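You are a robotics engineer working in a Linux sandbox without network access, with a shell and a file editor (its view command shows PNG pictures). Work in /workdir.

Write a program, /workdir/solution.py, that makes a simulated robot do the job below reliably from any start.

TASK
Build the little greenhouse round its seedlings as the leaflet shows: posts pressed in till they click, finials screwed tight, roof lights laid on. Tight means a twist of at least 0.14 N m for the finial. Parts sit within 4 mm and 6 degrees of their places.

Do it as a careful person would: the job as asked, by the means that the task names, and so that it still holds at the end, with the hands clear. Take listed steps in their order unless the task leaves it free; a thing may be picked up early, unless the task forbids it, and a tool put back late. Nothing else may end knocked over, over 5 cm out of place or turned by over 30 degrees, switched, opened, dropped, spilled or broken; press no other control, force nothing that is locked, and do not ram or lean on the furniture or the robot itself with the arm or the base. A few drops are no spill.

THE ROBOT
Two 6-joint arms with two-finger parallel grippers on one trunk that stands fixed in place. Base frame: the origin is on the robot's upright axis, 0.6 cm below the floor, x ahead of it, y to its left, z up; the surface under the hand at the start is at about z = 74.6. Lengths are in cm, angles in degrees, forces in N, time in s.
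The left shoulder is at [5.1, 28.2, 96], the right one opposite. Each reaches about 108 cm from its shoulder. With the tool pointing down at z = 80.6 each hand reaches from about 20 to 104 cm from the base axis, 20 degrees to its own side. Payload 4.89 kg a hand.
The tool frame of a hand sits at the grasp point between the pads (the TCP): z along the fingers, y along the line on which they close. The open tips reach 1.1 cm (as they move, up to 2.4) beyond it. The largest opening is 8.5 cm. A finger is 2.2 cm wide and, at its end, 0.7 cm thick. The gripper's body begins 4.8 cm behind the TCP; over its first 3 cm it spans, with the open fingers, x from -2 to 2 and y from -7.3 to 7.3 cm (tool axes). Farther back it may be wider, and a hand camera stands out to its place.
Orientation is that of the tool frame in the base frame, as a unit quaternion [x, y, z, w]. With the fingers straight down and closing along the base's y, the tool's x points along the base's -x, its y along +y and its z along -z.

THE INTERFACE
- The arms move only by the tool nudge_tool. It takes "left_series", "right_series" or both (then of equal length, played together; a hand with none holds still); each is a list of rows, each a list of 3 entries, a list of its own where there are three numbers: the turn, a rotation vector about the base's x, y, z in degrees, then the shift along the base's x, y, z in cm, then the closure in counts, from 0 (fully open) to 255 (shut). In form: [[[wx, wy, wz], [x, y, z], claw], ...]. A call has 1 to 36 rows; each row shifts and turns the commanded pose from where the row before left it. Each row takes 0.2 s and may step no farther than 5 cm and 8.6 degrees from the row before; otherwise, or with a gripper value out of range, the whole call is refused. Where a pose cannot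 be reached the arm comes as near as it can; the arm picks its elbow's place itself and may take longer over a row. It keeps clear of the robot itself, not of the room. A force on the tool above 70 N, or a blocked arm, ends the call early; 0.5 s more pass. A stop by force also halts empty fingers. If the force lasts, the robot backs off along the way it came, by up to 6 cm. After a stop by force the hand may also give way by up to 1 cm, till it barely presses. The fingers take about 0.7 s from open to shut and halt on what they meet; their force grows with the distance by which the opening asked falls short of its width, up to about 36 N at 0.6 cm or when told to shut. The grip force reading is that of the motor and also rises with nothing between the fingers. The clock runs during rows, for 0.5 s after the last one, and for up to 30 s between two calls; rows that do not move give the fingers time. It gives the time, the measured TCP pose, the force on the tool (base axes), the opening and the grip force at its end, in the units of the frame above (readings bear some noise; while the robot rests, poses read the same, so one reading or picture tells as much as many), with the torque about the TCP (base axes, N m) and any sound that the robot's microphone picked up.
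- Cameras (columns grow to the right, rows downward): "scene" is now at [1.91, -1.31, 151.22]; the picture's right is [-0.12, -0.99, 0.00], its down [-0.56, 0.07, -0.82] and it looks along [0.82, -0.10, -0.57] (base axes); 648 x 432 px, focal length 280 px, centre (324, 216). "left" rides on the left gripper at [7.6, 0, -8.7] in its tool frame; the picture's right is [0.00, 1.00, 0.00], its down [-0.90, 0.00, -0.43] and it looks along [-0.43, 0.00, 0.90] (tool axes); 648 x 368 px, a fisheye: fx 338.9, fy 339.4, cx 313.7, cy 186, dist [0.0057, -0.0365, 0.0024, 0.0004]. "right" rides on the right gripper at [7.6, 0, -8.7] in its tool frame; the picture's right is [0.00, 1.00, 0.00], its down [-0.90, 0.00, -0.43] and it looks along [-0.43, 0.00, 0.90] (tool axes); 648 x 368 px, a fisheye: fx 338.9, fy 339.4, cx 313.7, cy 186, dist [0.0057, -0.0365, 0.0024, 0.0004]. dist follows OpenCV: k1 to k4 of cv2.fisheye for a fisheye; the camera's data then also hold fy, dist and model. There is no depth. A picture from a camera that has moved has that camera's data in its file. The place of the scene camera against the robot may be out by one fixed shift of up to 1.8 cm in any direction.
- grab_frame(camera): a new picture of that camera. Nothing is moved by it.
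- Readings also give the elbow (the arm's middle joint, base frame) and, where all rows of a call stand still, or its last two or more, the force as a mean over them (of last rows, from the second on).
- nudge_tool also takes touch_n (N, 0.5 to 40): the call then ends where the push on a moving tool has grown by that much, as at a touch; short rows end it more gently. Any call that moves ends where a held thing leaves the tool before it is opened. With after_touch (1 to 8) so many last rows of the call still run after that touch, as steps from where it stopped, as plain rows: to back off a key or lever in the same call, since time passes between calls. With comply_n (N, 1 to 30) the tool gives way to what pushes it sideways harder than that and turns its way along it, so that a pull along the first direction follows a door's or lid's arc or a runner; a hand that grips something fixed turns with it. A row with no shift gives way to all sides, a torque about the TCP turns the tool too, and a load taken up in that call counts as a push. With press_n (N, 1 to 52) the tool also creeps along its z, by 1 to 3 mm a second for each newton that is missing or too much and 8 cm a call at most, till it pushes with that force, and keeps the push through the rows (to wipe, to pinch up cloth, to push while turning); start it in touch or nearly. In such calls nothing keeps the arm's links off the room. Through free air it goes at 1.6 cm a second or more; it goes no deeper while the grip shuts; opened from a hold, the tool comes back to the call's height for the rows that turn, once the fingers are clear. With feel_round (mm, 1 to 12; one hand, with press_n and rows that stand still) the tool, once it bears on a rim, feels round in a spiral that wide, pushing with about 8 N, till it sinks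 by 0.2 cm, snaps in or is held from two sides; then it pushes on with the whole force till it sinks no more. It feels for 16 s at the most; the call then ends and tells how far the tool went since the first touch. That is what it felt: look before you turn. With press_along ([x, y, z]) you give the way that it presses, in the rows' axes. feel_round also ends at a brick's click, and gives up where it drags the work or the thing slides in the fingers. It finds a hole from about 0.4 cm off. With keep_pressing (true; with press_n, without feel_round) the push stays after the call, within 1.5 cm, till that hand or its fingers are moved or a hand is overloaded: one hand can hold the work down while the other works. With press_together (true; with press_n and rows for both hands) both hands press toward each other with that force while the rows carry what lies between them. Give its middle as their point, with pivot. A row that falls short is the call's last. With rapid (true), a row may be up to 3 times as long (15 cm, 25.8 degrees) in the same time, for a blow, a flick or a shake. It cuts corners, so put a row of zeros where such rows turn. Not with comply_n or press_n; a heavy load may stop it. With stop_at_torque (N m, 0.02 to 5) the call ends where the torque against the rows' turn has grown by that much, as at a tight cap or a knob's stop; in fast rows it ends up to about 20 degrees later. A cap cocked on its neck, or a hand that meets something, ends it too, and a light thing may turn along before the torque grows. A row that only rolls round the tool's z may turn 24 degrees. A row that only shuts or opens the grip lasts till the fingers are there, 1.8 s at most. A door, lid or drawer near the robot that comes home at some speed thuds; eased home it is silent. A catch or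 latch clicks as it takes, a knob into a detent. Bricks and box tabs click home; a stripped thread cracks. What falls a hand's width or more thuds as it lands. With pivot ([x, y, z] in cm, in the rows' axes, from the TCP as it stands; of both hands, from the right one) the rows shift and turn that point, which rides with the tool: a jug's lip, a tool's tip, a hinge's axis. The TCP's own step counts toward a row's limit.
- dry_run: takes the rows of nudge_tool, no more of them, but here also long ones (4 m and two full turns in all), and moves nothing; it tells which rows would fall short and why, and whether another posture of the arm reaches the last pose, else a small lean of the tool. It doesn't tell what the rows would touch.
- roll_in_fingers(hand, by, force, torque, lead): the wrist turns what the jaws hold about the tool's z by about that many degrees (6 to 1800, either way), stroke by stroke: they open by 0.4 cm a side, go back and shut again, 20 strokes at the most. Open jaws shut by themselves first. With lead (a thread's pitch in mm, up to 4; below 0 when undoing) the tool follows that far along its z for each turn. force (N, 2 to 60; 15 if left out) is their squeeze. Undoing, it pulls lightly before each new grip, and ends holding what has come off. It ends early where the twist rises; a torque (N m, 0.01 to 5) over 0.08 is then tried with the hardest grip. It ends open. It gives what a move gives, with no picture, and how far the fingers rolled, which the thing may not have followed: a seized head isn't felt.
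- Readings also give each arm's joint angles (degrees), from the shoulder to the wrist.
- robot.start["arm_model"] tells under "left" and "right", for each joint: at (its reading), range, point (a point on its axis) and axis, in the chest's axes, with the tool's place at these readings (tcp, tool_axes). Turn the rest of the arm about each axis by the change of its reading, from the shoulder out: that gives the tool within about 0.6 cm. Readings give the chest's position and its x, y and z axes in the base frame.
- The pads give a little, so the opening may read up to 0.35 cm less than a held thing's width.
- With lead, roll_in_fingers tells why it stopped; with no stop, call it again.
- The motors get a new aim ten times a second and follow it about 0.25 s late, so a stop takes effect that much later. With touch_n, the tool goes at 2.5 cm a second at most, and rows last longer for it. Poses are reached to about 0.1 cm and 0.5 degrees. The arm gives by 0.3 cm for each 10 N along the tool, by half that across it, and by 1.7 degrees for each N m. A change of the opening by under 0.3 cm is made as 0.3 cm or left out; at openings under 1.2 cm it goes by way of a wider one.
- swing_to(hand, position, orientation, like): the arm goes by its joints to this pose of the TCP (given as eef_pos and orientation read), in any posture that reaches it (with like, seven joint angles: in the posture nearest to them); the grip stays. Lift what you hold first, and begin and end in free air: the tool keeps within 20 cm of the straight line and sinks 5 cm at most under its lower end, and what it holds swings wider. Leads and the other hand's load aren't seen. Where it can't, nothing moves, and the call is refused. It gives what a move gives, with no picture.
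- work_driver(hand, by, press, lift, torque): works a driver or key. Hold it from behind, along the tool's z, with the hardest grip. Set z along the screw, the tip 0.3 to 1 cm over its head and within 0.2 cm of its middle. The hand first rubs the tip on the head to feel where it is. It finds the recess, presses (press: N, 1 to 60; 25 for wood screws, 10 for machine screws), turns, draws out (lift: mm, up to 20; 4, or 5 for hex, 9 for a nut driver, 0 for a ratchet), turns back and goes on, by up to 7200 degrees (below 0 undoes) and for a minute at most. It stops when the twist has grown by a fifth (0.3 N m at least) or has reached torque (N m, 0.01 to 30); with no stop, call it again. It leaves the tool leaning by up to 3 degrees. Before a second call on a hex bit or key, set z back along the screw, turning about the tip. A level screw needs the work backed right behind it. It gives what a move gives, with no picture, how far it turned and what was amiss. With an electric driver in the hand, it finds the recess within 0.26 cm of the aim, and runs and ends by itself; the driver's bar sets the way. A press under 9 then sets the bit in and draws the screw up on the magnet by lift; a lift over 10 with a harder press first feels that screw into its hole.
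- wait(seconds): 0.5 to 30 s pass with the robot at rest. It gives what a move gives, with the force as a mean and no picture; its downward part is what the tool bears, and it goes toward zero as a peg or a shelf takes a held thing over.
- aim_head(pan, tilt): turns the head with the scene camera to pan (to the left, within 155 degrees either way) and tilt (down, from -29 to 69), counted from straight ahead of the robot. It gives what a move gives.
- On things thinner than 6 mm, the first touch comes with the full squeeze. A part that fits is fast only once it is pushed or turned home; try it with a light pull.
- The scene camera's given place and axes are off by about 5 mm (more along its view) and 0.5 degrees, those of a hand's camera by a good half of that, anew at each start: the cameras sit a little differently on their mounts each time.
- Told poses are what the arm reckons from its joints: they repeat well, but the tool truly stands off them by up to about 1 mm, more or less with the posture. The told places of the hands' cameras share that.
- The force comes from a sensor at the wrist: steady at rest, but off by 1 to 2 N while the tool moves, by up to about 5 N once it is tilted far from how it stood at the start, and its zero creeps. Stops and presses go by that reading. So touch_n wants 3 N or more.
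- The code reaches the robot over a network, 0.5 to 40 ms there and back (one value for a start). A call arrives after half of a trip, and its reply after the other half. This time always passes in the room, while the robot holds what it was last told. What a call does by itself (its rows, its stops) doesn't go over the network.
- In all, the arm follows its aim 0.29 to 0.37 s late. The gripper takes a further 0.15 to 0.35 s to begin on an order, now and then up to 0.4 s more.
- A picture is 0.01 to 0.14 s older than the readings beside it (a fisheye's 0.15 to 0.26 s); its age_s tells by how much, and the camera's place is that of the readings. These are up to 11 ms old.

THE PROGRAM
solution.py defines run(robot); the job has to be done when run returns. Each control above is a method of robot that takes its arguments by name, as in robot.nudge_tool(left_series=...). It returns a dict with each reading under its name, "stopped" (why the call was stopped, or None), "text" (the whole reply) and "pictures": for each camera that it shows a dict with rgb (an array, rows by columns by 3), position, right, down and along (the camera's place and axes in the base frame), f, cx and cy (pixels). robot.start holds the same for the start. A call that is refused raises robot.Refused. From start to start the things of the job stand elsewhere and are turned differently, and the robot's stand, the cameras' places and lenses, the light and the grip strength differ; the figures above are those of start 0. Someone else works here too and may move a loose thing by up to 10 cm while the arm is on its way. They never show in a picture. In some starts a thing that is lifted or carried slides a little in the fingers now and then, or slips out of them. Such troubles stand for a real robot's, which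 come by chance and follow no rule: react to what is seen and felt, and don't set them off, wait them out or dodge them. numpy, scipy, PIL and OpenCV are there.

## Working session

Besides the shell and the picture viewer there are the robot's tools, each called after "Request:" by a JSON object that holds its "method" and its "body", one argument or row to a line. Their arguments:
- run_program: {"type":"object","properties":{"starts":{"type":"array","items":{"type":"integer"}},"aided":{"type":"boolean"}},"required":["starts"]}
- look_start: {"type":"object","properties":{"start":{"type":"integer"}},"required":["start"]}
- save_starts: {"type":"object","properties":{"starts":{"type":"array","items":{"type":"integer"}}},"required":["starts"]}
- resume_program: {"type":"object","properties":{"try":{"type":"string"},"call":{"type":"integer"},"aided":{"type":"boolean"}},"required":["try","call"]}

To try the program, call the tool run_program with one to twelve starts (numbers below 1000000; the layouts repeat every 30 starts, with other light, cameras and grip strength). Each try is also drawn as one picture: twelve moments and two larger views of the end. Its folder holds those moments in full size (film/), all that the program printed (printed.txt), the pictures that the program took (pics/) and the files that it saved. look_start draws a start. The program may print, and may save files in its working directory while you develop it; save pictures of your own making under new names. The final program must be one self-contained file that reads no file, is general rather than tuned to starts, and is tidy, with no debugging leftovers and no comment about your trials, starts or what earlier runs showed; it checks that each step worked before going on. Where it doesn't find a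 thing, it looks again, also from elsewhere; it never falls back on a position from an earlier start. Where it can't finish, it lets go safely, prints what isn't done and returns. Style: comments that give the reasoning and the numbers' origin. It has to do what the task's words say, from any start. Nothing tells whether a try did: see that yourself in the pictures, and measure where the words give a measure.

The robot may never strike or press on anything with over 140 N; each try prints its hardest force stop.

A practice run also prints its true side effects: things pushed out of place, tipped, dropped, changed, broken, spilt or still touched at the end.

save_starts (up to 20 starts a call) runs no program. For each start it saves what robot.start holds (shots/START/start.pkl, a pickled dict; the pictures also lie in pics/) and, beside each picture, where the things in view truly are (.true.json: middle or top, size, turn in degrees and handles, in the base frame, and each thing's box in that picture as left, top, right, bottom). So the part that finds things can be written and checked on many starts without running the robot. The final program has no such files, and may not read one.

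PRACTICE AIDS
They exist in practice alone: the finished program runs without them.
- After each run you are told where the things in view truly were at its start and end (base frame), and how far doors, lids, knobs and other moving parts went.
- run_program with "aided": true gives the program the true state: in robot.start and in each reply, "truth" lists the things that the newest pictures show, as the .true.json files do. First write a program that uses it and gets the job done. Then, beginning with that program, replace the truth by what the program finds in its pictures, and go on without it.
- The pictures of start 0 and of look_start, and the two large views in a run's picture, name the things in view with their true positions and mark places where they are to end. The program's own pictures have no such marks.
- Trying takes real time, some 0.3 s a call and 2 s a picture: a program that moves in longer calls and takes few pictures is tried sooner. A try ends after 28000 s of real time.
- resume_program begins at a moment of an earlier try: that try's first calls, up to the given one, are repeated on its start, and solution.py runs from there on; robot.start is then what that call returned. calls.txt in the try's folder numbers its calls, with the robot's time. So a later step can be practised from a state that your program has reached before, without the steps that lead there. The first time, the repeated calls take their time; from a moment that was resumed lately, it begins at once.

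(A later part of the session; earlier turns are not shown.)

Request:
{"method": "run_program", "body": {
  "starts": [120,121,122,123,124,125,126,127,128,129,130,131],
  "aided": true
}}

```text
start 120: the program ran to its end; ended at 947 s after 613 calls; force stops 0; side effects: none; picture: runs/020_start120/film.png
truly, at the start (base frame, cm): greenhouse plinth middle [82.2, -7.6, 76.2], turned -176.0 degrees; potted seedling middle [64.5, -14.6, 78.1], turned -169.0 degrees; potted seedling middle [71.3, -30.1, 78.1], turned 173.0 degrees; potted seedling middle [69.9, -44.1, 78.1], turned 88.0 degrees; potted seedling middle [62.9, -32.9, 78.1], turned -105.0 degrees; potted seedling middle [62.9, -41.1, 78.1], turned -147.0 degrees; long pane middle [97.9, 24.9, 80.5], turned -90.0 degrees; short pane middle [88.9, 25.0, 80.5], turned -90.0 degrees; long pane middle [93.4, 24.9, 80.5], turned -90.0 degrees; short pane middle [84.4, 25.0, 80.5], turned -90.0 degrees; gable middle [92.0, 44.0, 78.3], turned -122.0 degrees; roof light middle [80.8, -30.9, 76.4], turned 86.0 degrees; gable middle [64.6, 28.0, 78.3], turned 150.0 degrees; roof light middle [98.3, -32.9, 76.4], turned 177.0 degrees; ridge beam middle [66.1, 5.2, 75.5], turned -97.0 degrees; corner post middle [73.7, 30.5, 81.6], turned -85.0 degrees
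truly, at the end (base frame, cm): greenhouse plinth middle [72.3, -3.7, 76.2], turned -116.0 degrees; potted seedling middle [67.3, -8.0, 79.3], turned 179.0 degrees; potted seedling middle [72.3, -10.3, 79.3], turned -122.0 degrees; potted seedling middle [72.5, -3.7, 79.3], turned 121.0 degrees; potted seedling middle [72.5, 2.8, 79.3], turned -145.0 degrees; potted seedling middle [77.6, 0.4, 79.3], turned -83.0 degrees; long pane middle [92.9, 26.9, 78.8], turned -71.0 degrees; short pane middle [88.7, 24.3, 80.5], turned -71.0 degrees; long pane middle [78.1, -6.5, 82.3], turned -116.0 degrees; short pane middle [84.8, 22.6, 80.5], turned -70.0 degrees; gable middle [92.4, 45.8, 78.3], turned -92.0 degrees; roof light middle [80.8, -30.9, 76.4], turned 86.0 degrees; gable middle [64.6, 28.0, 78.3], turned 150.0 degrees; roof light middle [98.3, -32.9, 76.4], turned 177.0 degrees; ridge beam middle [74.2, 40.6, 75.5], turned -2.0 degrees; corner post middle [70.9, 7.8, 82.2], turned -116.0 degrees

start 121: the program ran to its end; ended at 1252 s after 599 calls; force stops 0; side effects: none; picture: runs/020_start121/film.png
truly, at the start (base frame, cm): greenhouse plinth middle [81.3, 4.5, 75.2], turned 79.0 degrees; potted seedling middle [74.7, -31.5, 77.1], turned 81.0 degrees; potted seedling middle [107.3, -26.4, 77.1], turned 137.0 degrees; potted seedling middle [66.3, -29.9, 77.1], turned -126.0 degrees; potted seedling middle [69.4, -21.8, 77.1], turned -159.0 degrees; potted seedling middle [78.9, -40.1, 77.1], turned 88.0 degrees; long pane middle [97.6, 33.7, 79.5], turned -84.0 degrees; short pane middle [88.6, 32.7, 79.5], turned -84.0 degrees; long pane middle [93.1, 33.2, 79.5], turned -84.0 degrees; short pane middle [84.2, 32.2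, 79.5], turned -84.0 degrees; gable middle [89.1, 46.1, 77.3], turned -82.0 degrees; roof light middle [85.8, -27.7, 75.4], turned -88.0 degrees; gable middle [61.9, 9.2, 77.3], turned 10.0 degrees; roof light middle [94.5, -24.2, 75.4], turned -90.0 degrees; ridge beam middle [66.9, 0.2, 74.5], turned -88.0 degrees; corner post middle [74.1, 36.9, 80.6], turned -90.0 degrees
truly, at the end (base frame, cm): greenhouse plinth middle [79.2, 6.3, 75.2], turned 94.0 degrees; potted seedling middle [81.6, 12.5, 78.3], turned 123.0 degrees; potted seedling middle [76.0, 12.1, 78.3], turned 127.0 degrees; potted seedling middle [82.5, 0.4, 78.3], turned -151.0 degrees; potted seedling middle [79.2, 6.3, 78.3], turned -140.0 degrees; potted seedling middle [77.0, 0.1, 78.3], turned 123.0 degrees; long pane middle [72.9, 5.8, 81.3], turned -86.0 degrees; short pane middle [80.0, -3.5, 81.3], turned 4.0 degrees; long pane middle [85.5, 6.8, 81.3], turned -86.0 degrees; short pane middle [78.4, 16.1, 81.3], turned 4.0 degrees; gable middle [79.9, -3.5, 89.7], turned -86.0 degrees; roof light middle [74.3, 5.9, 89.8], turned -86.0 degrees; gable middle [78.5, 16.1, 89.7], turned 94.0 degrees; roof light middle [84.2, 6.7, 89.8], turned -86.0 degrees; ridge beam middle [79.3, 6.3, 91.6], turned -86.0 degrees; corner post middle [86.2, -3.0, 81.2], turned -176.0 degrees

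start 122: the program ran to its end; ended at 1362 s after 693 calls; force stops 0; side effects: none; picture: runs/020_start122/film.png
truly, at the start (base frame, cm): greenhouse plinth middle [86.6, -6.2, 75.8], turned -1.0 degrees; potted seedling middle [63.8, -34.6, 77.7], turned -28.0 degrees; potted seedling middle [85.9, -22.4, 77.7], turned -89.0 degrees; potted seedling middle [72.0, -54.7, 77.7], turned 27.0 degrees; potted seedling middle [73.7, -33.2, 77.7], turned 96.0 degrees; potted seedling middle [66.4, -47.0, 77.7], turned 172.0 degrees; long pane middle [99.4, 16.8, 80.2], turned -105.0 degrees; short pane middle [90.8, 19.2, 80.2], turned -105.0 degrees; long pane middle [95.1, 18.0, 80.2], turned -105.0 degrees; short pane middle [86.4, 20.4, 80.2], turned -105.0 degrees; gable middle [68.1, 16.5, 77.9], turned -1.0 degrees; roof light middle [81.5, -37.7, 76.0], turned -94.0 degrees; gable middle [72.6, 21.1, 77.9], turned -6.0 degrees; roof light middle [99.9, -45.7, 76.0], turned -48.0 degrees; ridge beam middle [63.0, -6.5, 75.1], turned 90.0 degrees; corner post middle [79.3, 31.4, 81.2], turned -97.0 degrees
truly, at the end (base frame, cm): greenhouse plinth middle [73.9, -4.9, 75.8], turned -4.0 degrees; potted seedling middle [79.8, -8.1, 78.9], turned -32.0 degrees; potted seedling middle [68.1, -1.8, 78.9], turned -152.0 degrees; potted seedling middle [80.2, -2.5, 78.9], turned 98.0 degrees; potted seedling middle [67.8, -7.2, 78.9], turned 107.0 degrees; potted seedling middle [74.0, -4.9, 78.9], turned -161.0 degrees; long pane middle [74.3, 1.4, 82.0], turned 176.0 degrees; short pane middle [64.1, -4.3, 82.0], turned 86.0 degrees; long pane middle [73.5, -11.2, 82.0], turned 176.0 degrees; short pane middle [83.7, -5.5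, 82.0], turned 86.0 degrees; gable middle [62.3, -3.9, 89.8], turned -5.0 degrees; roof light middle [81.5, -37.7, 76.0], turned -94.0 degrees; gable middle [81.8, -4.8, 90.3], turned -3.0 degrees; roof light middle [99.9, -45.7, 76.0], turned -48.0 degrees; ridge beam middle [71.9, -4.4, 92.1], turned -2.0 degrees; corner post middle [84.1, 0.8, 81.8], turned 177.0 degrees

start 123: the program ran to its end; ended at 1239 s after 569 calls; force stops 0; side effects: none; picture: runs/020_start123/film.png
truly, at the start (base frame, cm): greenhouse plinth middle [77.7, -15.1, 74.7], turned -83.0 degrees; potted seedling middle [94.4, -25.8, 76.6], turned 56.0 degrees; potted seedling middle [59.4, -43.3, 76.6], turned 176.0 degrees; potted seedling middle [74.2, -42.1, 76.6], turned -11.0 degrees; potted seedling middle [69.8, -33.4, 76.6], turned -52.0 degrees; potted seedling middle [68.5, -55.9, 76.6], turned 167.0 degrees; long pane middle [94.3, 14.1, 79.1], turned -85.0 degrees; short pane middle [85.3, 13.2, 79.1], turned -85.0 degrees; long pane middle [89.8, 13.7, 79.1], turned -85.0 degrees; short pane middle [80.9, 12.8, 79.1], turned -85.0 degrees; gable middle [60.8, 14.6, 76.8], turned 6.0 degrees; roof light middle [82.6, -41.5, 74.9], turned -91.0 degrees; gable middle [67.2, 16.2, 76.8], turned -1.0 degrees; roof light middle [95.0, -45.5, 74.9], turned 87.0 degrees; ridge beam middle [63.0, -20.8, 74.0], turned 92.0 degrees; corner post middle [73.1, 19.9, 80.1], turned -89.0 degrees
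truly, at the end (base frame, cm): greenhouse plinth middle [68.8, -13.2, 74.7], turned -96.0 degrees; potted seedling middle [66.7, -7.0, 77.8], turned -160.0 degrees; potted seedling middle [68.8, -13.2, 77.8], turned -160.0 degrees; potted seedling middle [70.9, -19.5, 77.8], turned -33.0 degrees; potted seedling middle [65.5, -19.0, 77.8], turned -44.0 degrees; potted seedling middle [72.3, -7.6, 77.8], turned -139.0 degrees; long pane middle [62.6, -12.5, 80.9], turned -96.0 degrees; short pane middle [69.9, -3.5, 80.9], turned -6.0 degrees; long pane middle [75.1, -13.9, 80.9], turned -96.0 degrees; short pane middle [67.8, -22.9, 80.9], turned -6.0 degrees; gable middle [67.8, -22.9, 89.2], turned -96.0 degrees; roof light middle [63.9, -12.6, 89.4], turned -96.0 degrees; gable middle [69.9, -3.5, 89.2], turned -96.0 degrees; roof light middle [73.8, -13.7, 89.4], turned 84.0 degrees; ridge beam middle [68.9, -13.3, 91.2], turned 84.0 degrees; corner post middle [63.7, -2.8, 80.8], turned -96.0 degrees

start 124: the program ran to its end; ended at 524 s after 280 calls; force stops 0; side effects: none; picture: runs/020_start124/film.png
truly, at the start (base frame, cm): greenhouse plinth middle [86.2, -0.2, 75.7], turned -40.0 degrees; potted seedling middle [70.4, -45.4, 77.6], turned -116.0 degrees; potted seedling middle [76.0, -37.1, 77.6], turned 102.0 degrees; potted seedling middle [79.0, -22.8, 77.6], turned -102.0 degrees; potted seedling middle [67.5, -36.6, 77.6], turned -14.0 degrees; potted seedling middle [70.1, -22.0, 77.6], turned 114.0 degrees; long pane middle [97.1, 26.4, 80.0], turned -92.0 degrees; short pane middle [88.1, 26.7, 80.0], turned -92.0 degrees; long pane middle [92.6, 26.5, 80.0], turned -92.0 degrees; short pane middle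 [83.6, 26.9, 80.0], turned -92.0 degrees; gable middle [69.4, 42.6, 77.7], turned 86.0 degrees; roof light middle [88.3, -31.1, 75.9], turned -89.0 degrees; gable middle [65.8, 25.4, 77.7], turned -30.0 degrees; roof light middle [103.8, -27.2, 75.9], turned -90.0 degrees; ridge beam middle [68.1, -5.2, 75.0], turned -90.0 degrees; corner post middle [77.1, 32.8, 81.1], turned -87.0 degrees
truly, at the end (base frame, cm): greenhouse plinth middle [74.7, 0.0, 75.7], turned -70.0 degrees; potted seedling middle [74.8, 0.0, 78.8], turned -82.0 degrees; potted seedling middle [75.3, 6.7, 78.8], turned 152.0 degrees; potted seedling middle [79.5, -4.6, 78.8], turned -111.0 degrees; potted seedling middle [70.1, 4.7, 78.8], turned 7.0 degrees; potted seedling middle [74.3, -6.6, 78.8], turned 149.0 degrees; long pane middle [97.1, 26.3, 80.0], turned -92.0 degrees; short pane middle [88.1, 26.7, 80.0], turned -92.0 degrees; long pane middle [80.6, 2.3, 81.8], turned -70.0 degrees; short pane middle [83.6, 26.9, 80.0], turned -92.0 degrees; gable middle [69.4, 42.6, 77.7], turned 86.0 degrees; roof light middle [88.3, -31.1, 75.9], turned -89.0 degrees; gable middle [65.8, 25.4, 77.7], turned -30.0 degrees; roof light middle [103.8, -27.2, 75.9], turned -90.0 degrees; ridge beam middle [88.7, -49.5, 75.0], turned -177.0 degrees; corner post middle [65.4, 7.0, 81.7], turned -70.0 degrees

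start 125: the program ran to its end; ended at 1139 s after 525 calls; force stops 0; side effects: none; picture: runs/020_start125/film.png
truly, at the start (base frame, cm): greenhouse plinth middle [78.4, -4.2, 74.9], turned -85.0 degrees; potted seedling middle [101.0, -37.9, 76.8], turned -168.0 degrees; potted seedling middle [94.6, -50.1, 76.8], turned 172.0 degrees; potted seedling middle [74.4, -32.7, 76.8], turned 115.0 degrees; potted seedling middle [74.2, -50.2, 76.8], turned -32.0 degrees; potted seedling middle [66.0, -22.6, 76.8], turned -147.0 degrees; long pane middle [94.7, 24.0, 79.3], turned -89.0 degrees; short pane middle [85.7, 23.9, 79.3], turned -89.0 degrees; long pane middle [90.2, 23.9, 79.3], turned -89.0 degrees; short pane middle [81.2, 23.8, 79.3], turned -89.0 degrees; gable middle [58.2, 33.4, 77.0], turned 8.0 degrees; roof light middle [87.6, -35.2, 75.1], turned -86.0 degrees; gable middle [66.6, 17.5, 77.0], turned -170.0 degrees; roof light middle [98.5, -17.0, 75.1], turned 91.0 degrees; ridge beam middle [63.9, -6.3, 74.2], turned -84.0 degrees; corner post middle [71.8, 33.7, 80.3], turned -85.0 degrees
truly, at the end (base frame, cm): greenhouse plinth middle [78.3, -4.2, 74.9], turned -85.0 degrees; potted seedling middle [74.9, 1.5, 78.0], turned -176.0 degrees; potted seedling middle [76.2, -10.4, 78.0], turned -151.0 degrees; potted seedling middle [81.7, -9.9, 78.0], turned -40.0 degrees; potted seedling middle [78.3, -4.2, 78.0], turned -127.0 degrees; long pane middle [72.1, -4.8, 81.1], turned -85.0 degrees; short pane middle [79.3, -13.9, 81.1], turned 5.0 degrees; long pane middle [84.6, -3.5, 81.1], turned -85.0 degrees; short pane middle [77.4, 5.6, 81.1], turned 5.0 degrees; gable middle [77.5, 5.6, 89.4],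 turned 95.0 degrees; roof light middle [73.4, -4.7, 89.6], turned -85.0 degrees; gable middle [79.3, -13.9, 89.4], turned -84.0 degrees; roof light middle [83.3, -3.7, 89.6], turned 95.0 degrees; ridge beam middle [78.4, -4.1, 91.4], turned -84.0 degrees; corner post middle [71.1, 5.0, 80.9], turned -84.0 degrees; corner post middle [83.7, 6.2, 80.9], turned 5.0 degrees

start 126: the program ran to its end; ended at 926 s after 576 calls; force stops 1, the hardest at 82 N; side effects: none; picture: runs/020_start126/film.png
truly, at the start (base frame, cm): greenhouse plinth middle [81.5, -10.7, 75.8], turned 63.0 degrees; potted seedling middle [73.0, -29.9, 77.7], turned -97.0 degrees; potted seedling middle [75.0, -37.4, 77.7], turned -55.0 degrees; potted seedling middle [75.3, -48.3, 77.7], turned -10.0 degrees; potted seedling middle [75.4, -57.0, 77.7], turned -3.0 degrees; potted seedling middle [66.6, -36.9, 77.7], turned 90.0 degrees; long pane middle [96.2, 20.2, 80.2], turned -100.0 degrees; short pane middle [87.3, 21.7, 80.2], turned -100.0 degrees; long pane middle [91.7, 20.9, 80.2], turned -100.0 degrees; short pane middle [82.9, 22.4, 80.2], turned -100.0 degrees; gable middle [64.3, 29.6, 77.9], turned 180.0 degrees; roof light middle [83.2, -38.4, 76.0], turned -90.0 degrees; gable middle [68.9, 21.4, 77.9], turned -6.0 degrees; roof light middle [92.1, -39.3, 76.0], turned -89.0 degrees; ridge beam middle [61.9, -7.1, 75.1], turned -96.0 degrees; corner post middle [75.5, 25.2, 81.2], turned -94.0 degrees
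truly, at the end (base frame, cm): greenhouse plinth middle [72.0, -7.0, 75.8], turned 76.0 degrees; potted seedling middle [70.8, -0.6, 78.9], turned -127.0 degrees; potted seedling middle [76.2, -1.9, 78.9], turned -16.0 degrees; potted seedling middle [68.0, -12.2, 78.9], turned 20.0 degrees; potted seedling middle [73.2, -13.3, 79.0], turned -22.0 degrees; potted seedling middle [72.1, -7.0, 78.9], turned 121.0 degrees; long pane middle [66.0, -5.5, 82.0], turned -104.0 degrees; short pane middle [69.7, -16.5, 82.0], turned -14.0 degrees; long pane middle [78.2, -8.5, 82.0], turned -104.0 degrees; short pane middle [74.4, 2.5, 82.0], turned -14.0 degrees; gable middle [69.7, -16.5, 90.3], turned 76.0 degrees; roof light middle [83.2, -38.4, 76.0], turned -90.0 degrees; gable middle [74.4, 2.5, 90.3], turned 76.0 degrees; roof light middle [92.1, -39.3, 76.0], turned -89.0 degrees; ridge beam middle [72.0, -7.1, 92.3], turned -104.0 degrees; corner post middle [68.2, 4.0, 81.8], turned -104.0 degrees

start 127: the program ran to its end; ended at 1258 s after 571 calls; force stops 0; side effects: none; picture: runs/020_start127/film.png
truly, at the start (base frame, cm): greenhouse plinth middle [82.7, -6.2, 75.0], turned -100.0 degrees; potted seedling middle [68.4, -21.9, 76.9], turned 5.0 degrees; potted seedling middle [58.8, -52.0, 76.9], turned 143.0 degrees; potted seedling middle [93.4, -27.8, 76.9], turned -24.0 degrees; potted seedling middle [65.9, -28.9, 76.9], turned -118.0 degrees; potted seedling middle [71.4, -43.9, 76.9], turned -39.0 degrees; long pane middle [100.4, 18.1, 79.3], turned -105.0 degrees; short pane middle [91.7, 20.4, 79.3], turned -105.0 degrees; long pane middle [96.0, 19.2, 79.3], turned -105.0 degrees; short pane middle [87.3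, 21.5, 79.3], turned -105.0 degrees; gable middle [66.4, 32.8, 77.1], turned 176.0 degrees; roof light middle [80.6, -38.2, 75.2], turned -97.0 degrees; gable middle [68.9, 17.3, 77.1], turned -7.0 degrees; roof light middle [97.8, -44.0, 75.2], turned -54.0 degrees; ridge beam middle [66.9, -6.1, 74.3], turned -81.0 degrees; corner post middle [80.2, 31.5, 80.4], turned -96.0 degrees
truly, at the end (base frame, cm): greenhouse plinth middle [71.5, -4.3, 75.0], turned -100.0 degrees; potted seedling middle [67.8, -9.7, 78.1], turned -4.0 degrees; potted seedling middle [73.3, -10.7, 78.1], turned 134.0 degrees; potted seedling middle [69.8, 2.0, 78.1], turned -48.0 degrees; potted seedling middle [75.3, 1.1, 78.1], turned -98.0 degrees; potted seedling middle [71.6, -4.3, 78.1], turned -4.0 degrees; long pane middle [65.3, -3.2, 81.1], turned 80.0 degrees; short pane middle [69.8, -14.0, 81.1], turned 170.0 degrees; long pane middle [77.6, -5.5, 81.1], turned 80.0 degrees; short pane middle [73.2, 5.3, 81.1], turned -10.0 degrees; gable middle [69.9, -14.0, 89.5], turned 80.0 degrees; roof light middle [76.5, -5.1, 89.6], turned -100.0 degrees; gable middle [73.2, 5.3, 89.5], turned 80.0 degrees; roof light middle [66.7, -3.5, 89.6], turned 80.0 degrees; ridge beam middle [71.6, -4.3, 91.4], turned -100.0 degrees; corner post middle [76.0, -15.1, 81.0], turned 170.0 degrees

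start 128: the program ran to its end; ended at 1227 s after 559 calls; force stops 0; side effects: none; picture: runs/020_start128/film.png
truly, at the start (base frame, cm): greenhouse plinth middle [87.1, -5.8, 74.8], turned 79.0 degrees; potted seedling middle [75.3, -34.9, 76.7], turned -139.0 degrees; potted seedling middle [79.2, -25.5, 76.7], turned -68.0 degrees; potted seedling middle [77.1, -48.7, 76.7], turned 27.0 degrees; potted seedling middle [70.6, -18.0, 76.7], turned -61.0 degrees; potted seedling middle [68.1, -38.6, 76.7], turned 88.0 degrees; long pane middle [98.5, 33.0, 79.1], turned -73.0 degrees; short pane middle [89.9, 30.4, 79.1], turned -73.0 degrees; long pane middle [94.2, 31.7, 79.1], turned -73.0 degrees; short pane middle [85.6, 29.1, 79.1], turned -73.0 degrees; gable middle [62.0, 27.9, 76.9], turned -178.0 degrees; roof light middle [89.6, -34.8, 75.0], turned -94.0 degrees; gable middle [70.7, 19.0, 76.9], turned 7.0 degrees; roof light middle [111.1, -33.5, 75.0], turned -121.0 degrees; ridge beam middle [66.2, 6.0, 74.1], turned -79.0 degrees; corner post middle [74.6, 35.2, 80.2], turned -85.0 degrees
truly, at the end (base frame, cm): greenhouse plinth middle [81.1, 2.2, 74.8], turned 94.0 degrees; potted seedling middle [77.9, 8.0, 77.9], turned -150.0 degrees; potted seedling middle [78.7, -4.0, 77.9], turned -47.0 degrees; potted seedling middle [84.3, -3.7, 77.9], turned 16.0 degrees; potted seedling middle [81.2, 2.2, 77.9], turned -57.0 degrees; potted seedling middle [83.6, 8.4, 77.9], turned 137.0 degrees; long pane middle [74.9, 1.8, 80.9], turned -86.0 degrees; short pane middle [80.5, 12.0, 80.9], turned 4.0 degrees; long pane middle [87.4, 2.7, 80.9], turned -86.0 degrees; short pane middle [81.7, -7.6, 80.9],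 turned 4.0 degrees; gable middle [81.8, -7.6, 89.3], turned 94.0 degrees; roof light middle [86.1, 2.4, 89.5], turned -86.0 degrees; gable middle [80.5, 11.9, 89.3], turned -86.0 degrees; roof light middle [76.2, 1.8, 89.5], turned -86.0 degrees; ridge beam middle [81.1, 2.1, 91.3], turned 94.0 degrees; corner post middle [74.1, 11.5, 80.8], turned -86.0 degrees

start 129: the program ran to its end; ended at 1181 s after 560 calls; force stops 0; side effects: none; picture: runs/020_start129/film.png
truly, at the start (base frame, cm): greenhouse plinth middle [81.5, 1.9, 74.7], turned -85.0 degrees; potted seedling middle [69.4, -38.1, 76.6], turned -20.0 degrees; potted seedling middle [63.9, -11.9, 76.6], turned -10.0 degrees; potted seedling middle [83.1, -16.4, 76.6], turned 90.0 degrees; potted seedling middle [61.3, -24.6, 76.6], turned -12.0 degrees; potted seedling middle [60.6, -42.2, 76.6], turned 157.0 degrees; long pane middle [98.4, 28.8, 79.0], turned -86.0 degrees; short pane middle [89.5, 28.2, 79.0], turned -86.0 degrees; long pane middle [94.0, 28.5, 79.0], turned -86.0 degrees; short pane middle [85.0, 27.9, 79.0], turned -86.0 degrees; gable middle [72.0, 40.1, 76.8], turned -87.0 degrees; roof light middle [78.7, -34.7, 74.9], turned -99.0 degrees; gable middle [71.4, 26.5, 76.8], turned 0.0 degrees; roof light middle [97.9, -38.6, 74.9], turned -130.0 degrees; ridge beam middle [67.1, 3.6, 74.0], turned 77.0 degrees; corner post middle [77.6, 34.0, 80.1], turned -93.0 degrees
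truly, at the end (base frame, cm): greenhouse plinth middle [81.4, 2.0, 74.7], turned -85.0 degrees; potted seedling middle [78.1, 7.7, 77.8], turned -14.0 degrees; potted seedling middle [81.4, 2.0, 77.8], turned -6.0 degrees; potted seedling middle [83.7, 8.2, 77.8], turned 110.0 degrees; potted seedling middle [84.7, -3.8, 77.8], turned 8.0 degrees; potted seedling middle [79.2, -4.2, 77.8], turned -169.0 degrees; long pane middle [75.2, 1.5, 80.8], turned -85.0 degrees; short pane middle [82.3, -7.7, 80.8], turned 5.0 degrees; long pane middle [87.8, 2.6, 80.8], turned -85.0 degrees; short pane middle [80.6, 11.7, 80.8], turned 5.0 degrees; gable middle [82.3, -7.7, 89.2], turned -85.0 degrees; roof light middle [76.5, 1.5, 89.3], turned -85.0 degrees; gable middle [80.6, 11.7, 89.2], turned 95.0 degrees; roof light middle [86.4, 2.5, 89.3], turned -85.0 degrees; ridge beam middle [81.5, 2.0, 91.1], turned 95.0 degrees; corner post middle [86.9, 12.3, 80.7], turned -175.0 degrees

start 130: the program ran to its end; ended at 1232 s after 561 calls; force stops 0; side effects: none; picture: runs/020_start130/film.png
truly, at the start (base frame, cm): greenhouse plinth middle [80.3, -13.9, 74.9], turned -98.0 degrees; potted seedling middle [63.8, -34.6, 76.8], turned -177.0 degrees; potted seedling middle [95.1, -13.0, 76.8], turned -81.0 degrees; potted seedling middle [73.0, -60.9, 76.8], turned 58.0 degrees; potted seedling middle [72.3, -39.9, 76.8], turned 107.0 degrees; potted seedling middle [67.6, -51.3, 76.8], turned 117.0 degrees; long pane middle [99.0, 6.9, 79.3], turned -98.0 degrees; short pane middle [90.1, 8.2, 79.3], turned -98.0 degrees; long pane middle [94.5, 7.6, 79.3], turned -98.0 degrees; short pane middle [85.6, 8.8, 79.3], turned -98.0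 degrees; gable middle [64.4, 6.3, 77.0], turned 22.0 degrees; roof light middle [82.0, -45.0, 75.1], turned -93.0 degrees; gable middle [72.8, 12.2, 77.0], turned -2.0 degrees; roof light middle [94.4, -47.9, 75.1], turned -98.0 degrees; ridge beam middle [62.8, -18.5, 74.2], turned -100.0 degrees; corner post middle [78.6, 23.4, 80.3], turned -91.0 degrees
truly, at the end (base frame, cm): greenhouse plinth middle [70.7, -12.0, 74.9], turned -97.0 degrees; potted seedling middle [67.2, -17.7, 78.0], turned -169.0 degrees; potted seedling middle [68.7, -5.8, 78.0], turned 49.0 degrees; potted seedling middle [70.8, -12.0, 78.0], turned 97.0 degrees; potted seedling middle [72.9, -18.3, 78.0], turned 87.0 degrees; potted seedling middle [74.2, -6.4, 78.0], turned 155.0 degrees; long pane middle [64.5, -11.2, 81.1], turned -97.0 degrees; short pane middle [71.8, -2.3, 81.1], turned -7.0 degrees; long pane middle [77.0, -12.7, 81.1], turned -97.0 degrees; short pane middle [69.6, -21.7, 81.1], turned -7.0 degrees; gable middle [69.6, -21.8, 89.4], turned 83.0 degrees; roof light middle [65.8, -11.4, 89.6], turned -96.0 degrees; gable middle [71.8, -2.2, 89.4], turned 83.0 degrees; roof light middle [75.7, -12.5, 89.6], turned -96.0 degrees; ridge beam middle [70.8, -12.0, 91.4], turned -96.0 degrees; corner post middle [65.6, -1.5, 80.9], turned -97.0 degrees

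start 131: the program ran to its end; ended at 545 s after 285 calls; force stops 0; side effects: none; picture: runs/020_start131/film.png
truly, at the start (base frame, cm): greenhouse plinth middle [92.7, -2.6, 74.3], turned 93.0 degrees; potted seedling middle [68.9, -24.7, 76.2], turned -177.0 degrees; potted seedling middle [76.9, 3.7, 76.2], turned 40.0 degrees; potted seedling middle [66.5, -31.4, 76.2], turned 180.0 degrees; potted seedling middle [77.8, -36.6, 76.2], turned -41.0 degrees; potted seedling middle [72.8, -17.6, 76.2], turned -118.0 degrees; long pane middle [98.0, 26.8, 78.6], turned -96.0 degrees; short pane middle [89.0, 27.8, 78.6], turned -96.0 degrees; long pane middle [93.5, 27.3, 78.6], turned -96.0 degrees; short pane middle [84.5, 28.3, 78.6], turned -96.0 degrees; gable middle [65.3, 30.9, 76.4], turned -12.0 degrees; roof light middle [86.2, -30.1, 74.5], turned -91.0 degrees; gable middle [71.9, 31.6, 76.4], turned -3.0 degrees; roof light middle [102.5, -28.2, 74.5], turned -102.0 degrees; ridge beam middle [68.3, 9.2, 73.6], turned 102.0 degrees; corner post middle [77.5, 37.2, 79.7], turned -89.0 degrees
truly, at the end (base frame, cm): greenhouse plinth middle [77.6, 3.2, 74.3], turned 79.0 degrees; potted seedling middle [73.8, -2.1, 77.4], turned 171.0 degrees; potted seedling middle [76.1, 9.6, 77.4], turned -166.0 degrees; potted seedling middle [81.5, 8.6, 77.4], turned -161.0 degrees; potted seedling middle [79.3, -3.2, 77.4], turned -82.0 degrees; potted seedling middle [77.6, 3.2, 77.4], turned -115.0 degrees; long pane middle [98.0, 26.8, 78.6], turned -96.0 degrees; short pane middle [89.0, 27.8, 78.6], turned -96.0 degrees; long pane middle [83.7, 2.1, 80.4], turned -101.0 degrees; short pane middle [84.5, 28.3, 78.6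], turned -96.0 degrees; gable middle [65.3, 30.9, 76.4], turned -12.0 degrees; roof light middle [86.2, -30.1, 74.5], turned -91.0 degrees; gable middle [71.9, 31.6, 76.4], turned -3.0 degrees; roof light middle [102.5, -28.2, 74.5], turned -102.0 degrees; ridge beam middle [75.2, -45.7, 73.6], turned 152.0 degrees; corner post middle [85.7, 11.7, 80.3], turned 169.0 degrees
```

```bash
cd /workdir && python dev/sum.py 020
```

```text
120 146:relook pot | 169:relook pot | 332:long pane has slipped out | 369:beam has slipped out | 435:long pane cannot be brought to its place | 478:beam has slipped out | 544:long pane cannot be brought to its place | 606:long pane cannot be brought to its place; giving up | 606:Not finished, since long pane cannot be brought to its place. Still to be fitted: 1 x long pane, 2 x short pan
121 82:pot is not where it was | 317:short pane has moved | 443:arm meets something on its way to beam | 2135T | 2160T | 598:BUILT
122 93:relook pot | 137:relook pot | 179:relook pot | 222:feel_round post 1.21 | 247:feel_round post 1.16 | 2165T | 1520stopped: the grip shut on nothing | 542:finial has fallen off | 562:plinth is not where it was | 594:a plinth is not seen | 618:a plinth is not seen | 638:plinth is not where it was | 668:a plinth is not seen; giving up | 668:Not finished, since a plinth is not seen. Still to be fitted: 1 x finial, 2 x roof light.
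123 46:fingers have missed plinth | 116:relook pot | 176:relook pot | 438:feel_round gable 0.81 | 2133T | 2183T | 568:BUILT
124 279:there is no room to move pane rack | 279:there is no room to move pane rack | 279:there is no room to move pane rack | 279:there is no room to move pane rack | 279:there is no room to move pane rack | 279:there is no room to move pane rack; giving up | 279:Not finished, since there is no room to move pane rack. Still to be fitted: 1 x long pane, 2 x short pane, 2 x
125 63:pot is not where it was | 362:feel_round gable 0.82 | 2157T | 2170T | 524:BUILT
126 114:relook pot | 116:relook pot | 116:pot does not sit right | 167:relook pot | 191:relook pot | 482:finial has slipped out | 220stopped: the grip shut on nothing | 517:finial has fallen off | 548:a finial is not seen | 557:stopped in row 10 (left hand): force on tool passed its limit at 82 N (readings are from after stop); commande | 563:finial cannot be brought within reach | 569:finial cannot be brought within reach; giving up | 569:Not finished, since finial cannot be brought within reach. Still to be fitted: 2 x finial, 2 x roof light.
127 113:relook pot | 425:feel_round gable 0.81 | 2135T | 2133T | 570:BUILT
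128 75:relook pot | 410:feel_round gable 0.85 | 2139T | 2163T | 558:BUILT
129 395:fingers have missed beam | 2140T | 2164T | 559:BUILT
130 131:relook pot | 152:relook pot | 2139T | 2164T | 560:BUILT
131 284:there is no room to move pane rack | 284:there is no room to move pane rack | 284:there is no room to move pane rack | 284:there is no room to move pane rack | 284:there is no room to move pane rack | 284:there is no room to move pane rack; giving up | 284:Not finished, since there is no room to move pane rack. Still to be fitted: 1 x long pane, 2 x short pane, 2 x
pot        gauge 0.00..0.00..0.00 final -0.16..0.01..0.14 []
post       gauge -0.37..-0.13..0.07 final -0.16..0.12..0.18 [('-0.34', '122', 213), ('-0.37', '122', 240)]
long pane  gauge -0.28..-0.08..0.07 final -0.09..0.04..0.13 []
short pane gauge -0.16..-0.04..0.12 final -0.19..0.02..0.19 []
gable      gauge -0.04..0.08..0.46 final -0.05..0.00..0.15 [('0.46', '126', 417), ('0.45', '127', 443), ('0.44', '128', 379)]
beam       gauge -0.08..0.01..0.04 final -0.05..0.11..0.17 []
finial     gauge -0.25..-0.10..-0.03 final 0.32..0.69..0.71 []
roof light gauge 0.00..0.00..0.00 final -0.11..0.02..0.14 []
```

```bash
cd /workdir && cat dev/seg.sh; dev/seg.sh 020_start122 505 545 260
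```

```text
#!/bin/bash
awk -v a=$2 -v b=$3 '/^[0-9]/{n=$1} n>=a && n<=b' /workdir/runs/$1/log.txt | grep -av '^[0-9]* look' | sed -e 's/+- \[[^]]*\]//' -e "s/{'touch_n': \([0-9]*\)}/tn\1/" -e 's/stopped in row \([0-9]*\) ([a-z]* hand): /r\1 /' -e 's/  */ /g' -e 's/\[ /[/g' -e 's/, / /g' -e 's/ T \[[^]]*\]//' -e 's/ t [0-9.]* p/ p/' -e 's/nudge //' -e 's/share //' | cut -c1-${4:-150}
505 r 1 [-0.07 0.04 0.03] 255 p [82.22 -4.47 96.5] F [0.1 -0.1 0.7] w 2.16
506 r 1 [0.01 -0.06 0.02] 255 p [82.27 -4.55 96.55] F [-0.3 0.0 0.8] w 2.16
507 r 1 [-0.04 0.02 -0.03] 255 p [82.19 -4.56 96.54] F [-0.3 -0.1 1.0] w 2.16
508 r 7 [0.03 0.03 -1.02] 255 tn4 p [82.2 -4.54 95.92] F [-0.1 -0.5 1.8] w 2.16 r7 TOUCH
height 0.6994446121474169
509 r 5 [0.02 0. -1.5 ] 255 tn10 p [82.19 -4.53 95.91] F [-0.4 -0.5 2.0] w 2.16 r4 TOUCH
height 0.6891544439588415
510 roll_ r 0 {'by': 800 'force': 20 'torque': 0.2 'lead': 1} p [82.33 -4.57 95.78] F [0.1 0.1 1.2] w 3.24 fingers rolled: 800.0 strokes: 6
511 r 10 [-0.14 0.04 0.06] 158 p [82.29 -4.57 95.89] F [0.1 -0.3 1.1] w 3.24
512 r 1 [-0.1 0.04 -0.05] 158 p [82.15 -4.56 95.89] F [0.1 -0.8 0.8] w 3.24
513 roll_ r 0 {'by': 800 'force': 20 'torque': 0.2 'lead': 1} p [82.28 -4.55 95.57] F [0.1 0.1 1.5] w 3.28 fingers rolled: 800.0 strokes: 6
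514 r 10 [-0.09 0.02 0.05] 157 p [82.21 -4.56 95.59] F [-0.4 0.0 1.1] w 3.28
515 roll_ r 0 {'by': 800 'force': 20 'torque': 0.2 'lead': 1} p [82.27 -4.48 95.53] F [-0.3 0.0 1.4] w 3.24 fingers rolled: 565.0 strokes: 6 stopped: the twist at the wrist rose to the torque asked for
>> let_go plinth[72.31 -4.39 74.61]
516 r 4 [0. 0. 4.5] 158 p [82.23 -4.49 100.05] F [0.0 0.2 0.5] w 3.24
## checkpoint 516 w
>> install finial [-9.8 0. 18.1]|0
>> grasp finial[66.83 -19.64 74.59] left tilt 0 cost 2.2
517 r 18 [-44.23 -27.51 5.95] 158 p [38.0 -31.94 105.97] F [-0.3 0.4 1.1] w 3.24
518 l 24 [28.87 -51.63 -20.81] 147 p [66.75 -19.71 85.12] F [-0.2 0.4 0.0] w 3.56
 fit 519 finial [0.04 -0.06 0. 0. 0. 0. ] 0.75/0.72 of 53
 fit 519 finial [0.04 -0.06 0. 0. 0. 0.06] 0.75/0.72 of 53
520 l 2 [0.12 0.01 -3.45] 147 p [66.91 -19.68 81.74] F [-0.5 1.2 -0.1] w 3.56
 fit 521 finial [-0.01 0.02 0. 0. 0. -0. ] 0.76/0.69 of 55
 fit 521 finial [-0.01 0.02 0. 0. 0. -0.05] 0.76/0.68 of 55
522 l 2 [-0.05 -0. -0.07] 147 p [66.8 -19.66 81.67] F [-0.3 0.6 0.1] w 3.56
523 l 12 [0.06 -0.02 -4.5 ] 147 tn4 p [67.01 -19.67 77.08] F [-0.3 0.0 0.1] w 3.56
524 l 1 [-0.15 -0.01 0.09] 147 p [66.8 -19.66 77.19] F [-0.9 0.4 -0.2] w 3.56
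525 l 1 [0. 0. 0.] 255 p [66.8 -19.67 77.19] F [-1.2 0.5 -0.3] w 2.2
526 l 5 [0. 0. 4.5] 255 p [66.81 -19.7 81.7] F [-0.2 1.0 -1.0] w 2.2
>> insert [-9.8 0. 18.1]|180
527 l 12 [-4.26 15.53 17.55] 255 p [62.54 -4.13 99.22] F [0.4 0.2 -0.3] w 2.2
 fit 528 finial held [0.02 0.02 -0.09 -0. -0.84 -0. ] 0.71/0.71 of 42
 fit 528 finial held [0.14 0.01 0.1 -0. -0.9 -0. ] 0.68/0.68 of 42
 fit 528 finial held [0.25 -0. 0.28 0. -0.93 0. ] 0.72/0.71 of 41
 fit 528 finial held [-0.16 -0.01 -0.23 -0. -0.15 -0. ] 0.26/0.22 of 54
 fit 528 finial held [0.2 -0. -0.39 0.29 -4.58 0.01] 0.67/0.58 of 48
 fit 528 plinth [-0.13 -0.11 0. 0. 0. -0.12] 0.74/0.69 of 396
 fit 528 plinth [-0.13 -0.12 0. 0. 0. -0.13] 0.74/0.69 of 396
529 l 3 [-0.14 -0.83 -1.48] 255 p [62.46 -4.98 97.77] F [-0.5 0.3 -0.2] w 2.2
530 l 14 [-0.07 0.01 -2.03] 255 tn4 p [62.37 -4.97 96.17] F [-0.8 0.4 0.3] w 2.2 r14 TOUCH
gauge finial -0.17070481748666
531 l 2 [0.04 0.69 0.6 ] 255 p [62.39 -4.33 96.76] F [-0.3 0.1 -1.3] w 2.2
 fit 532 finial held [-0.11 -0.01 -0. -0.01 -0.57 -0. ] 0.77/0.77 of 48
 fit 532 finial held [-0.17 -0.01 -0.01 0.06 -6.2 0. ] 0.90/0.86 of 57
 fit 532 plinth [0.02 0.04 0. 0. 0. 0.05] 0.75/0.66 of 319
 fit 532 plinth [0.02 0.04 0. 0. 0. 0.05] 0.75/0.66 of 319
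533 l 1 [0.34 0.08 -0.21] 255 p [62.62 -4.16 96.59] F [-0.5 0.7 -0.3] w 2.2
534 l 1 [0.11 -0.09 -0.04] 255 p [62.82 -4.29 96.49] F [-1.5 0.5 -0.5] w 2.2
535 l 1 [-0.09 0.04 0.06] 255 p [62.71 -4.28 96.58] F [-0.3 0.5 -0.5] w 2.2
536 l 7 [0.02 0.03 -1.03] 255 tn4 p [62.73 -4.27 96.03] F [-0.3 0.9 1.0] w 2.2 r6 TOUCH
height 0.7746419735676966
537 l 6 [-0.01 0.02 -1.58] 255 tn10 p [62.78 -4.26 95.95] F [-0.6 0.9 -0.8] w 2.2 r4 TOUCH
height 0.6946419735676983
538 roll_ l 0 {'by': 800 'force': 20 'torque': 0.2 'lead': 1} p [62.92 -4.23 96.64] F [-0.1 0.8 0.2] w 3.24 fingers rolled: 800.0 strokes: 6
539 l 10 [-0.14 -0.03 -0.76] 158 p [62.85 -4.28 95.77] F [-0.2 0.4 0.1] w 3.24
540 l 1 [-0.07 0.02 0.11] 158 p [62.73 -4.27 95.88] F [-0.4 0.5 0.5] w 3.24
541 roll_ l 0 {'by': 800 'force': 20 'torque': 0.2 'lead': 1} p [62.94 -4.21 96.6] F [-0.3 0.5 0.4] w 0.95 fingers rolled: 720.0 strokes: 5 stopped: the grip shut on nothing
542 l 1 [0. 0. 0.] 165 p [62.94 -4.21 96.6] F [-0.3 0.5 0.0] w 3.01
!! the finial has fallen off; trying again
543 wait r 0 {'seconds': 0.5} p [38.01 -31.94 105.98] F [-0.7 -0.2 1.0] w 3.24
>> let_go 
544 l 4 [0. 0. 4.5] 165 p [62.9 -4.21 101.11] F [0.4 1.0 0.4] w 3.01
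>> find_again finial[62.68 -4.2 94.09]
545 l 6 [-3.07 0.01 7.56] 0 p [59.8 -4.19 108.62] F [-0.3 -0.3 0.0] w 8.51
```

```bash
cd /workdir && dev/seg.sh 020_start126 470 520 260
```

```text
470 r 13 [0.01 -0.01 -1.81] 255 tn4 p [71.26 -10.34 94.27] F [0.6 -0.3 -0.1] w 2.39 r13 TOUCH
height -0.053410212534558354
height -0.053410212534558354
>> let_go plinth[72.19 -7.03 74.64]
471 r 1 [0. 0. 0.] 153 p [71.26 -10.34 94.27] F [0.6 -0.3 -0.5] w 3.4
472 r 4 [0. 0. 4.5] 153 p [71.25 -10.37 98.78] F [0.5 0.0 -0.9] w 3.4
473 r 13 [2.09 -11.59 11.06] 0 p [73.36 -21.98 109.85] F [0.2 0.0 0.0] w 8.48
 fit 474 plinth [-0.11 -0.11 -0.03 0. 0. 0.08] 0.79/0.74 of 705
inspect beam
 fit 474 beam [0. -0.02 0.07 0.04 0.21 -0. ] 0.87/0.82 of 60
## checkpoint 474 w
>> install finial [-9.8 0. 18.1]|0
>> grasp finial[61.58 -46.66 74.6 ] right tilt 0 cost 1.6
475 r 14 [-11.78 -24.68 -24.67] 147 p [61.61 -46.6 85.25] F [0.4 0.5 -0.4] w 3.63
 fit 476 finial [0.07 0.07 0. 0. 0. -0. ] 0.79/0.79 of 54
477 r 3 [0.04 0.01 -3.57] 147 p [61.65 -46.6 81.64] F [-0.1 0.6 -0.3] w 3.63
 fit 478 finial [0.01 -0.03 0. 0. 0. -0.01] 0.75/0.67 of 53
 fit 478 finial [0.01 -0.03 0. 0. 0. -0.09] 0.75/0.66 of 53
479 r 2 [0.01 -0.02 0.04] 147 p [61.66 -46.61 81.65] F [0.3 0.3 -0.1] w 3.63
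480 r 12 [-0. -0.01 -4.47] 147 tn4 p [61.63 -46.62 77.27] F [0.1 0.2 -0.4] w 3.63
481 r 1 [0. 0. 0.] 255 p [61.63 -46.62 77.27] F [0.0 0.2 -0.3] w 2.16
482 r 5 [0. 0. 4.5] 255 p [61.64 -46.64 81.79] F [0.3 0.2 -0.8] w 0.0 r5 the held thing left the tool; the commanded pose is now the measured one
!! the finial has slipped out; trying again
483 wait r 0 {'seconds': 0.5} p [61.65 -46.64 81.77] F [0.2 0.1 -1.0] w 0.0
>> let_go 
484 r 1 [0. 0. 0.] 225 p [61.64 -46.64 81.77] F [0.2 0.1 -0.8] w 1.01
485 r 4 [0. 0. 4.5] 225 p [61.62 -46.64 86.23] F [0.0 0.0 -0.8] w 1.01
>> find_again finial[61.66 -46.62 74.6 ]
486 r 10 [-2.82 0.02 22.45] 0 p [58.82 -46.6 108.77] F [-0.1 0.2 -0.6] w 8.53
488 r 8 [-8.82 11.98 -0.09] 0 p [50.01 -34.59 108.66] F [-0.3 0.0 0.0] w 8.53
490 r 11 [15.39 -22.03 0.02] 0 p [65.41 -56.63 108.66] F [0.3 0.2 -0.4] w 8.53
 fit 487 finial [0. 0. 0. 0. 0. 0.] 0.00/0.04 of 168
 fit 487 finial [0.93 1.21 0. 0. 0. 0.02] 0.12/0.08 of 168
 fit 487 finial [-0.01 0.04 0. 0. 0. -0. ] 0.92/0.90 of 166
seek finial 0.8929131 0.9248549576187751
492 r 10 [-0.61 12.06 -17.78] 0 p [64.76 -44.54 90.88] F [-0.1 0.1 -0.4] w 8.53
494 r 7 [-5.09 11.97 -0. ] 0 p [59.69 -32.61 90.87] F [0.2 -0.2 -0.7] w 8.53
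496 r 11 [8.95 -23.96 0.01] 0 p [68.62 -56.66 90.9] F [0.0 0.3 -0.4] w 8.53
 fit 493 finial [-0.04 0.02 0. 0. 0. 0. ] 0.79/0.74 of 165
seek finial 0.9193794 0.7908901527299975
>> install finial [-9.8 0. 18.1]|0
>> grasp finial[63.21 -44.56 74.6 ] right tilt 0 cost 2.6
498 r 8 [-5.41 12.1 -5.72] 147 p [63.22 -44.5 85.21] F [0.1 0.1 -0.5] w 3.67
 fit 499 finial [0.14 -0.08 0. 0. 0. -0. ] 0.76/0.71 of 54
 fit 499 finial [0.14 -0.08 0. 0. 0. -0.04] 0.76/0.70 of 54
500 r 3 [0.13 -0.13 -3.53] 147 p [63.37 -44.66 81.65] F [0.0 0.0 -0.1] w 3.67
 fit 501 finial [0.01 0. 0. 0. 0. 0. ] 0.83/0.80 of 53
502 r 2 [-0.01 0.03 0.03] 147 p [63.36 -44.64 81.67] F [0.1 0.3 -0.5] w 3.67
503 r 12 [-0. 0.01 -4.49] 147 tn4 p [63.36 -44.62 77.2] F [0.0 -0.2 0.0] w 3.63
504 r 1 [0. 0. 0.] 255 p [63.34 -44.62 77.37] F [-1.1 0.2 3.0] w 2.31
505 r 5 [0. 0. 4.5] 255 p [63.35 -44.61 81.8] F [0.1 0.5 -1.3] w 2.25
>> insert [-9.8 0. 18.1]|180
506 r 16 [6.3 28.02 17.61] 255 p [69.77 -16.53 99.4] F [-0.5 -0.1 -0.7] w 2.25
 fit 507 finial held [0.12 -0.02 -0.01 -0. -0.08 0. ] 0.43/0.32 of 49
 fit 507 finial held [0.23 -0.02 0.17 -0. -0.33 0. ] 0.44/0.32 of 50
 fit 507 finial held [0.35 -0.01 0.31 -0.01 -0.8 -0. ] 0.47/0.38 of 46
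 fit 507 finial held [0.06 0.06 -0.01 0.02 -0.11 0. ] 0.14/0.14 of 52
 fit 507 finial held [0.28 -0.03 -0.37 0.09 -6.28 -0.01] 0.66/0.29 of 53
 fit 507 plinth [0.06 0.1 0. 0. 0. 0.11] 0.79/0.80 of 385
508 r 2 [0.57 -0.21 -1.2 ] 255 p [70.3 -16.74 98.21] F [-0.3 0.0 -0.1] w 2.25
509 r 14 [0.05 -0.01 -2.01] 255 tn4 p [70.31 -16.78 96.55] F [-0.8 0.3 0.7] w 2.25 r14 TOUCH
gauge finial -0.24594826248462598
510 r 2 [-0.63 0.2 0.6 ] 255 p [69.65 -16.59 97.16] F [0.1 0.4 -0.5] w 2.25
 fit 511 finial held [-0.15 0. -0. 0.01 0.02 0. ] 0.66/0.41 of 59
 fit 511 finial held [-0.15 -0. -0.01 0.14 0.06 0.01] 0.68/0.32 of 59
 fit 511 plinth [-0.01 0. 0. 0. 0. 0.25] 0.76/0.76 of 306
 fit 511 plinth [-0.01 0. 0. 0. 0. 0.25] 0.75/0.76 of 306
512 r 1 [0.1 0.15 -0.21] 255 p [69.78 -16.4 96.93] F [-0.2 0.5 -0.4] w 2.25
513 r 7 [-0.03 -0.05 -0.98] 255 tn4 p [69.78 -16.45 95.99] F [-0.2 0.4 0.1] w 2.25
514 r 6 [-0.02 -0. -0.84] 255 tn4 p [69.77 -16.43 95.97] F [-0.5 0.5 0.0] w 2.25 r3 TOUCH
height 0.3189580694680103
515 r 4 [-0.01 -0.02 -1.12] 255 tn10 p [69.75 -16.45 95.97] F [-0.9 0.8 1.4] w 2.25 r4 TOUCH
height 0.3191299793604969
516 roll_ r 0 {'by': 800 'force': 20 'torque': 0.2 'lead': 1} p [69.78 -16.25 95.66] F [0.0 0.1 -0.1] w 0.57 fingers rolled: 220.0 strokes: 2 stopped: the grip shut on nothing
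517 r 1 [0. 0. 0.] 165 p [69.78 -16.25 95.66] F [0.1 0.0 -0.2] w 3.0
!! the finial has fallen off; trying again
518 wait r 0 {'seconds': 0.5} p [69.78 -16.25 95.66] F [0.1 0.1 -0.1] w 3.0
>> let_go 
519 r 4 [0. 0. 4.5] 165 p [69.8 -16.27 100.16] F [0.0 0.1 -0.6] w 3.0
>> find_again finial[69.95 -16.44 92.76]
520 r 8 [-2.8 -0.1 8.52] 0 p [67.0 -16.41 108.69] F [0.2 -0.1 -0.5] w 8.48
```

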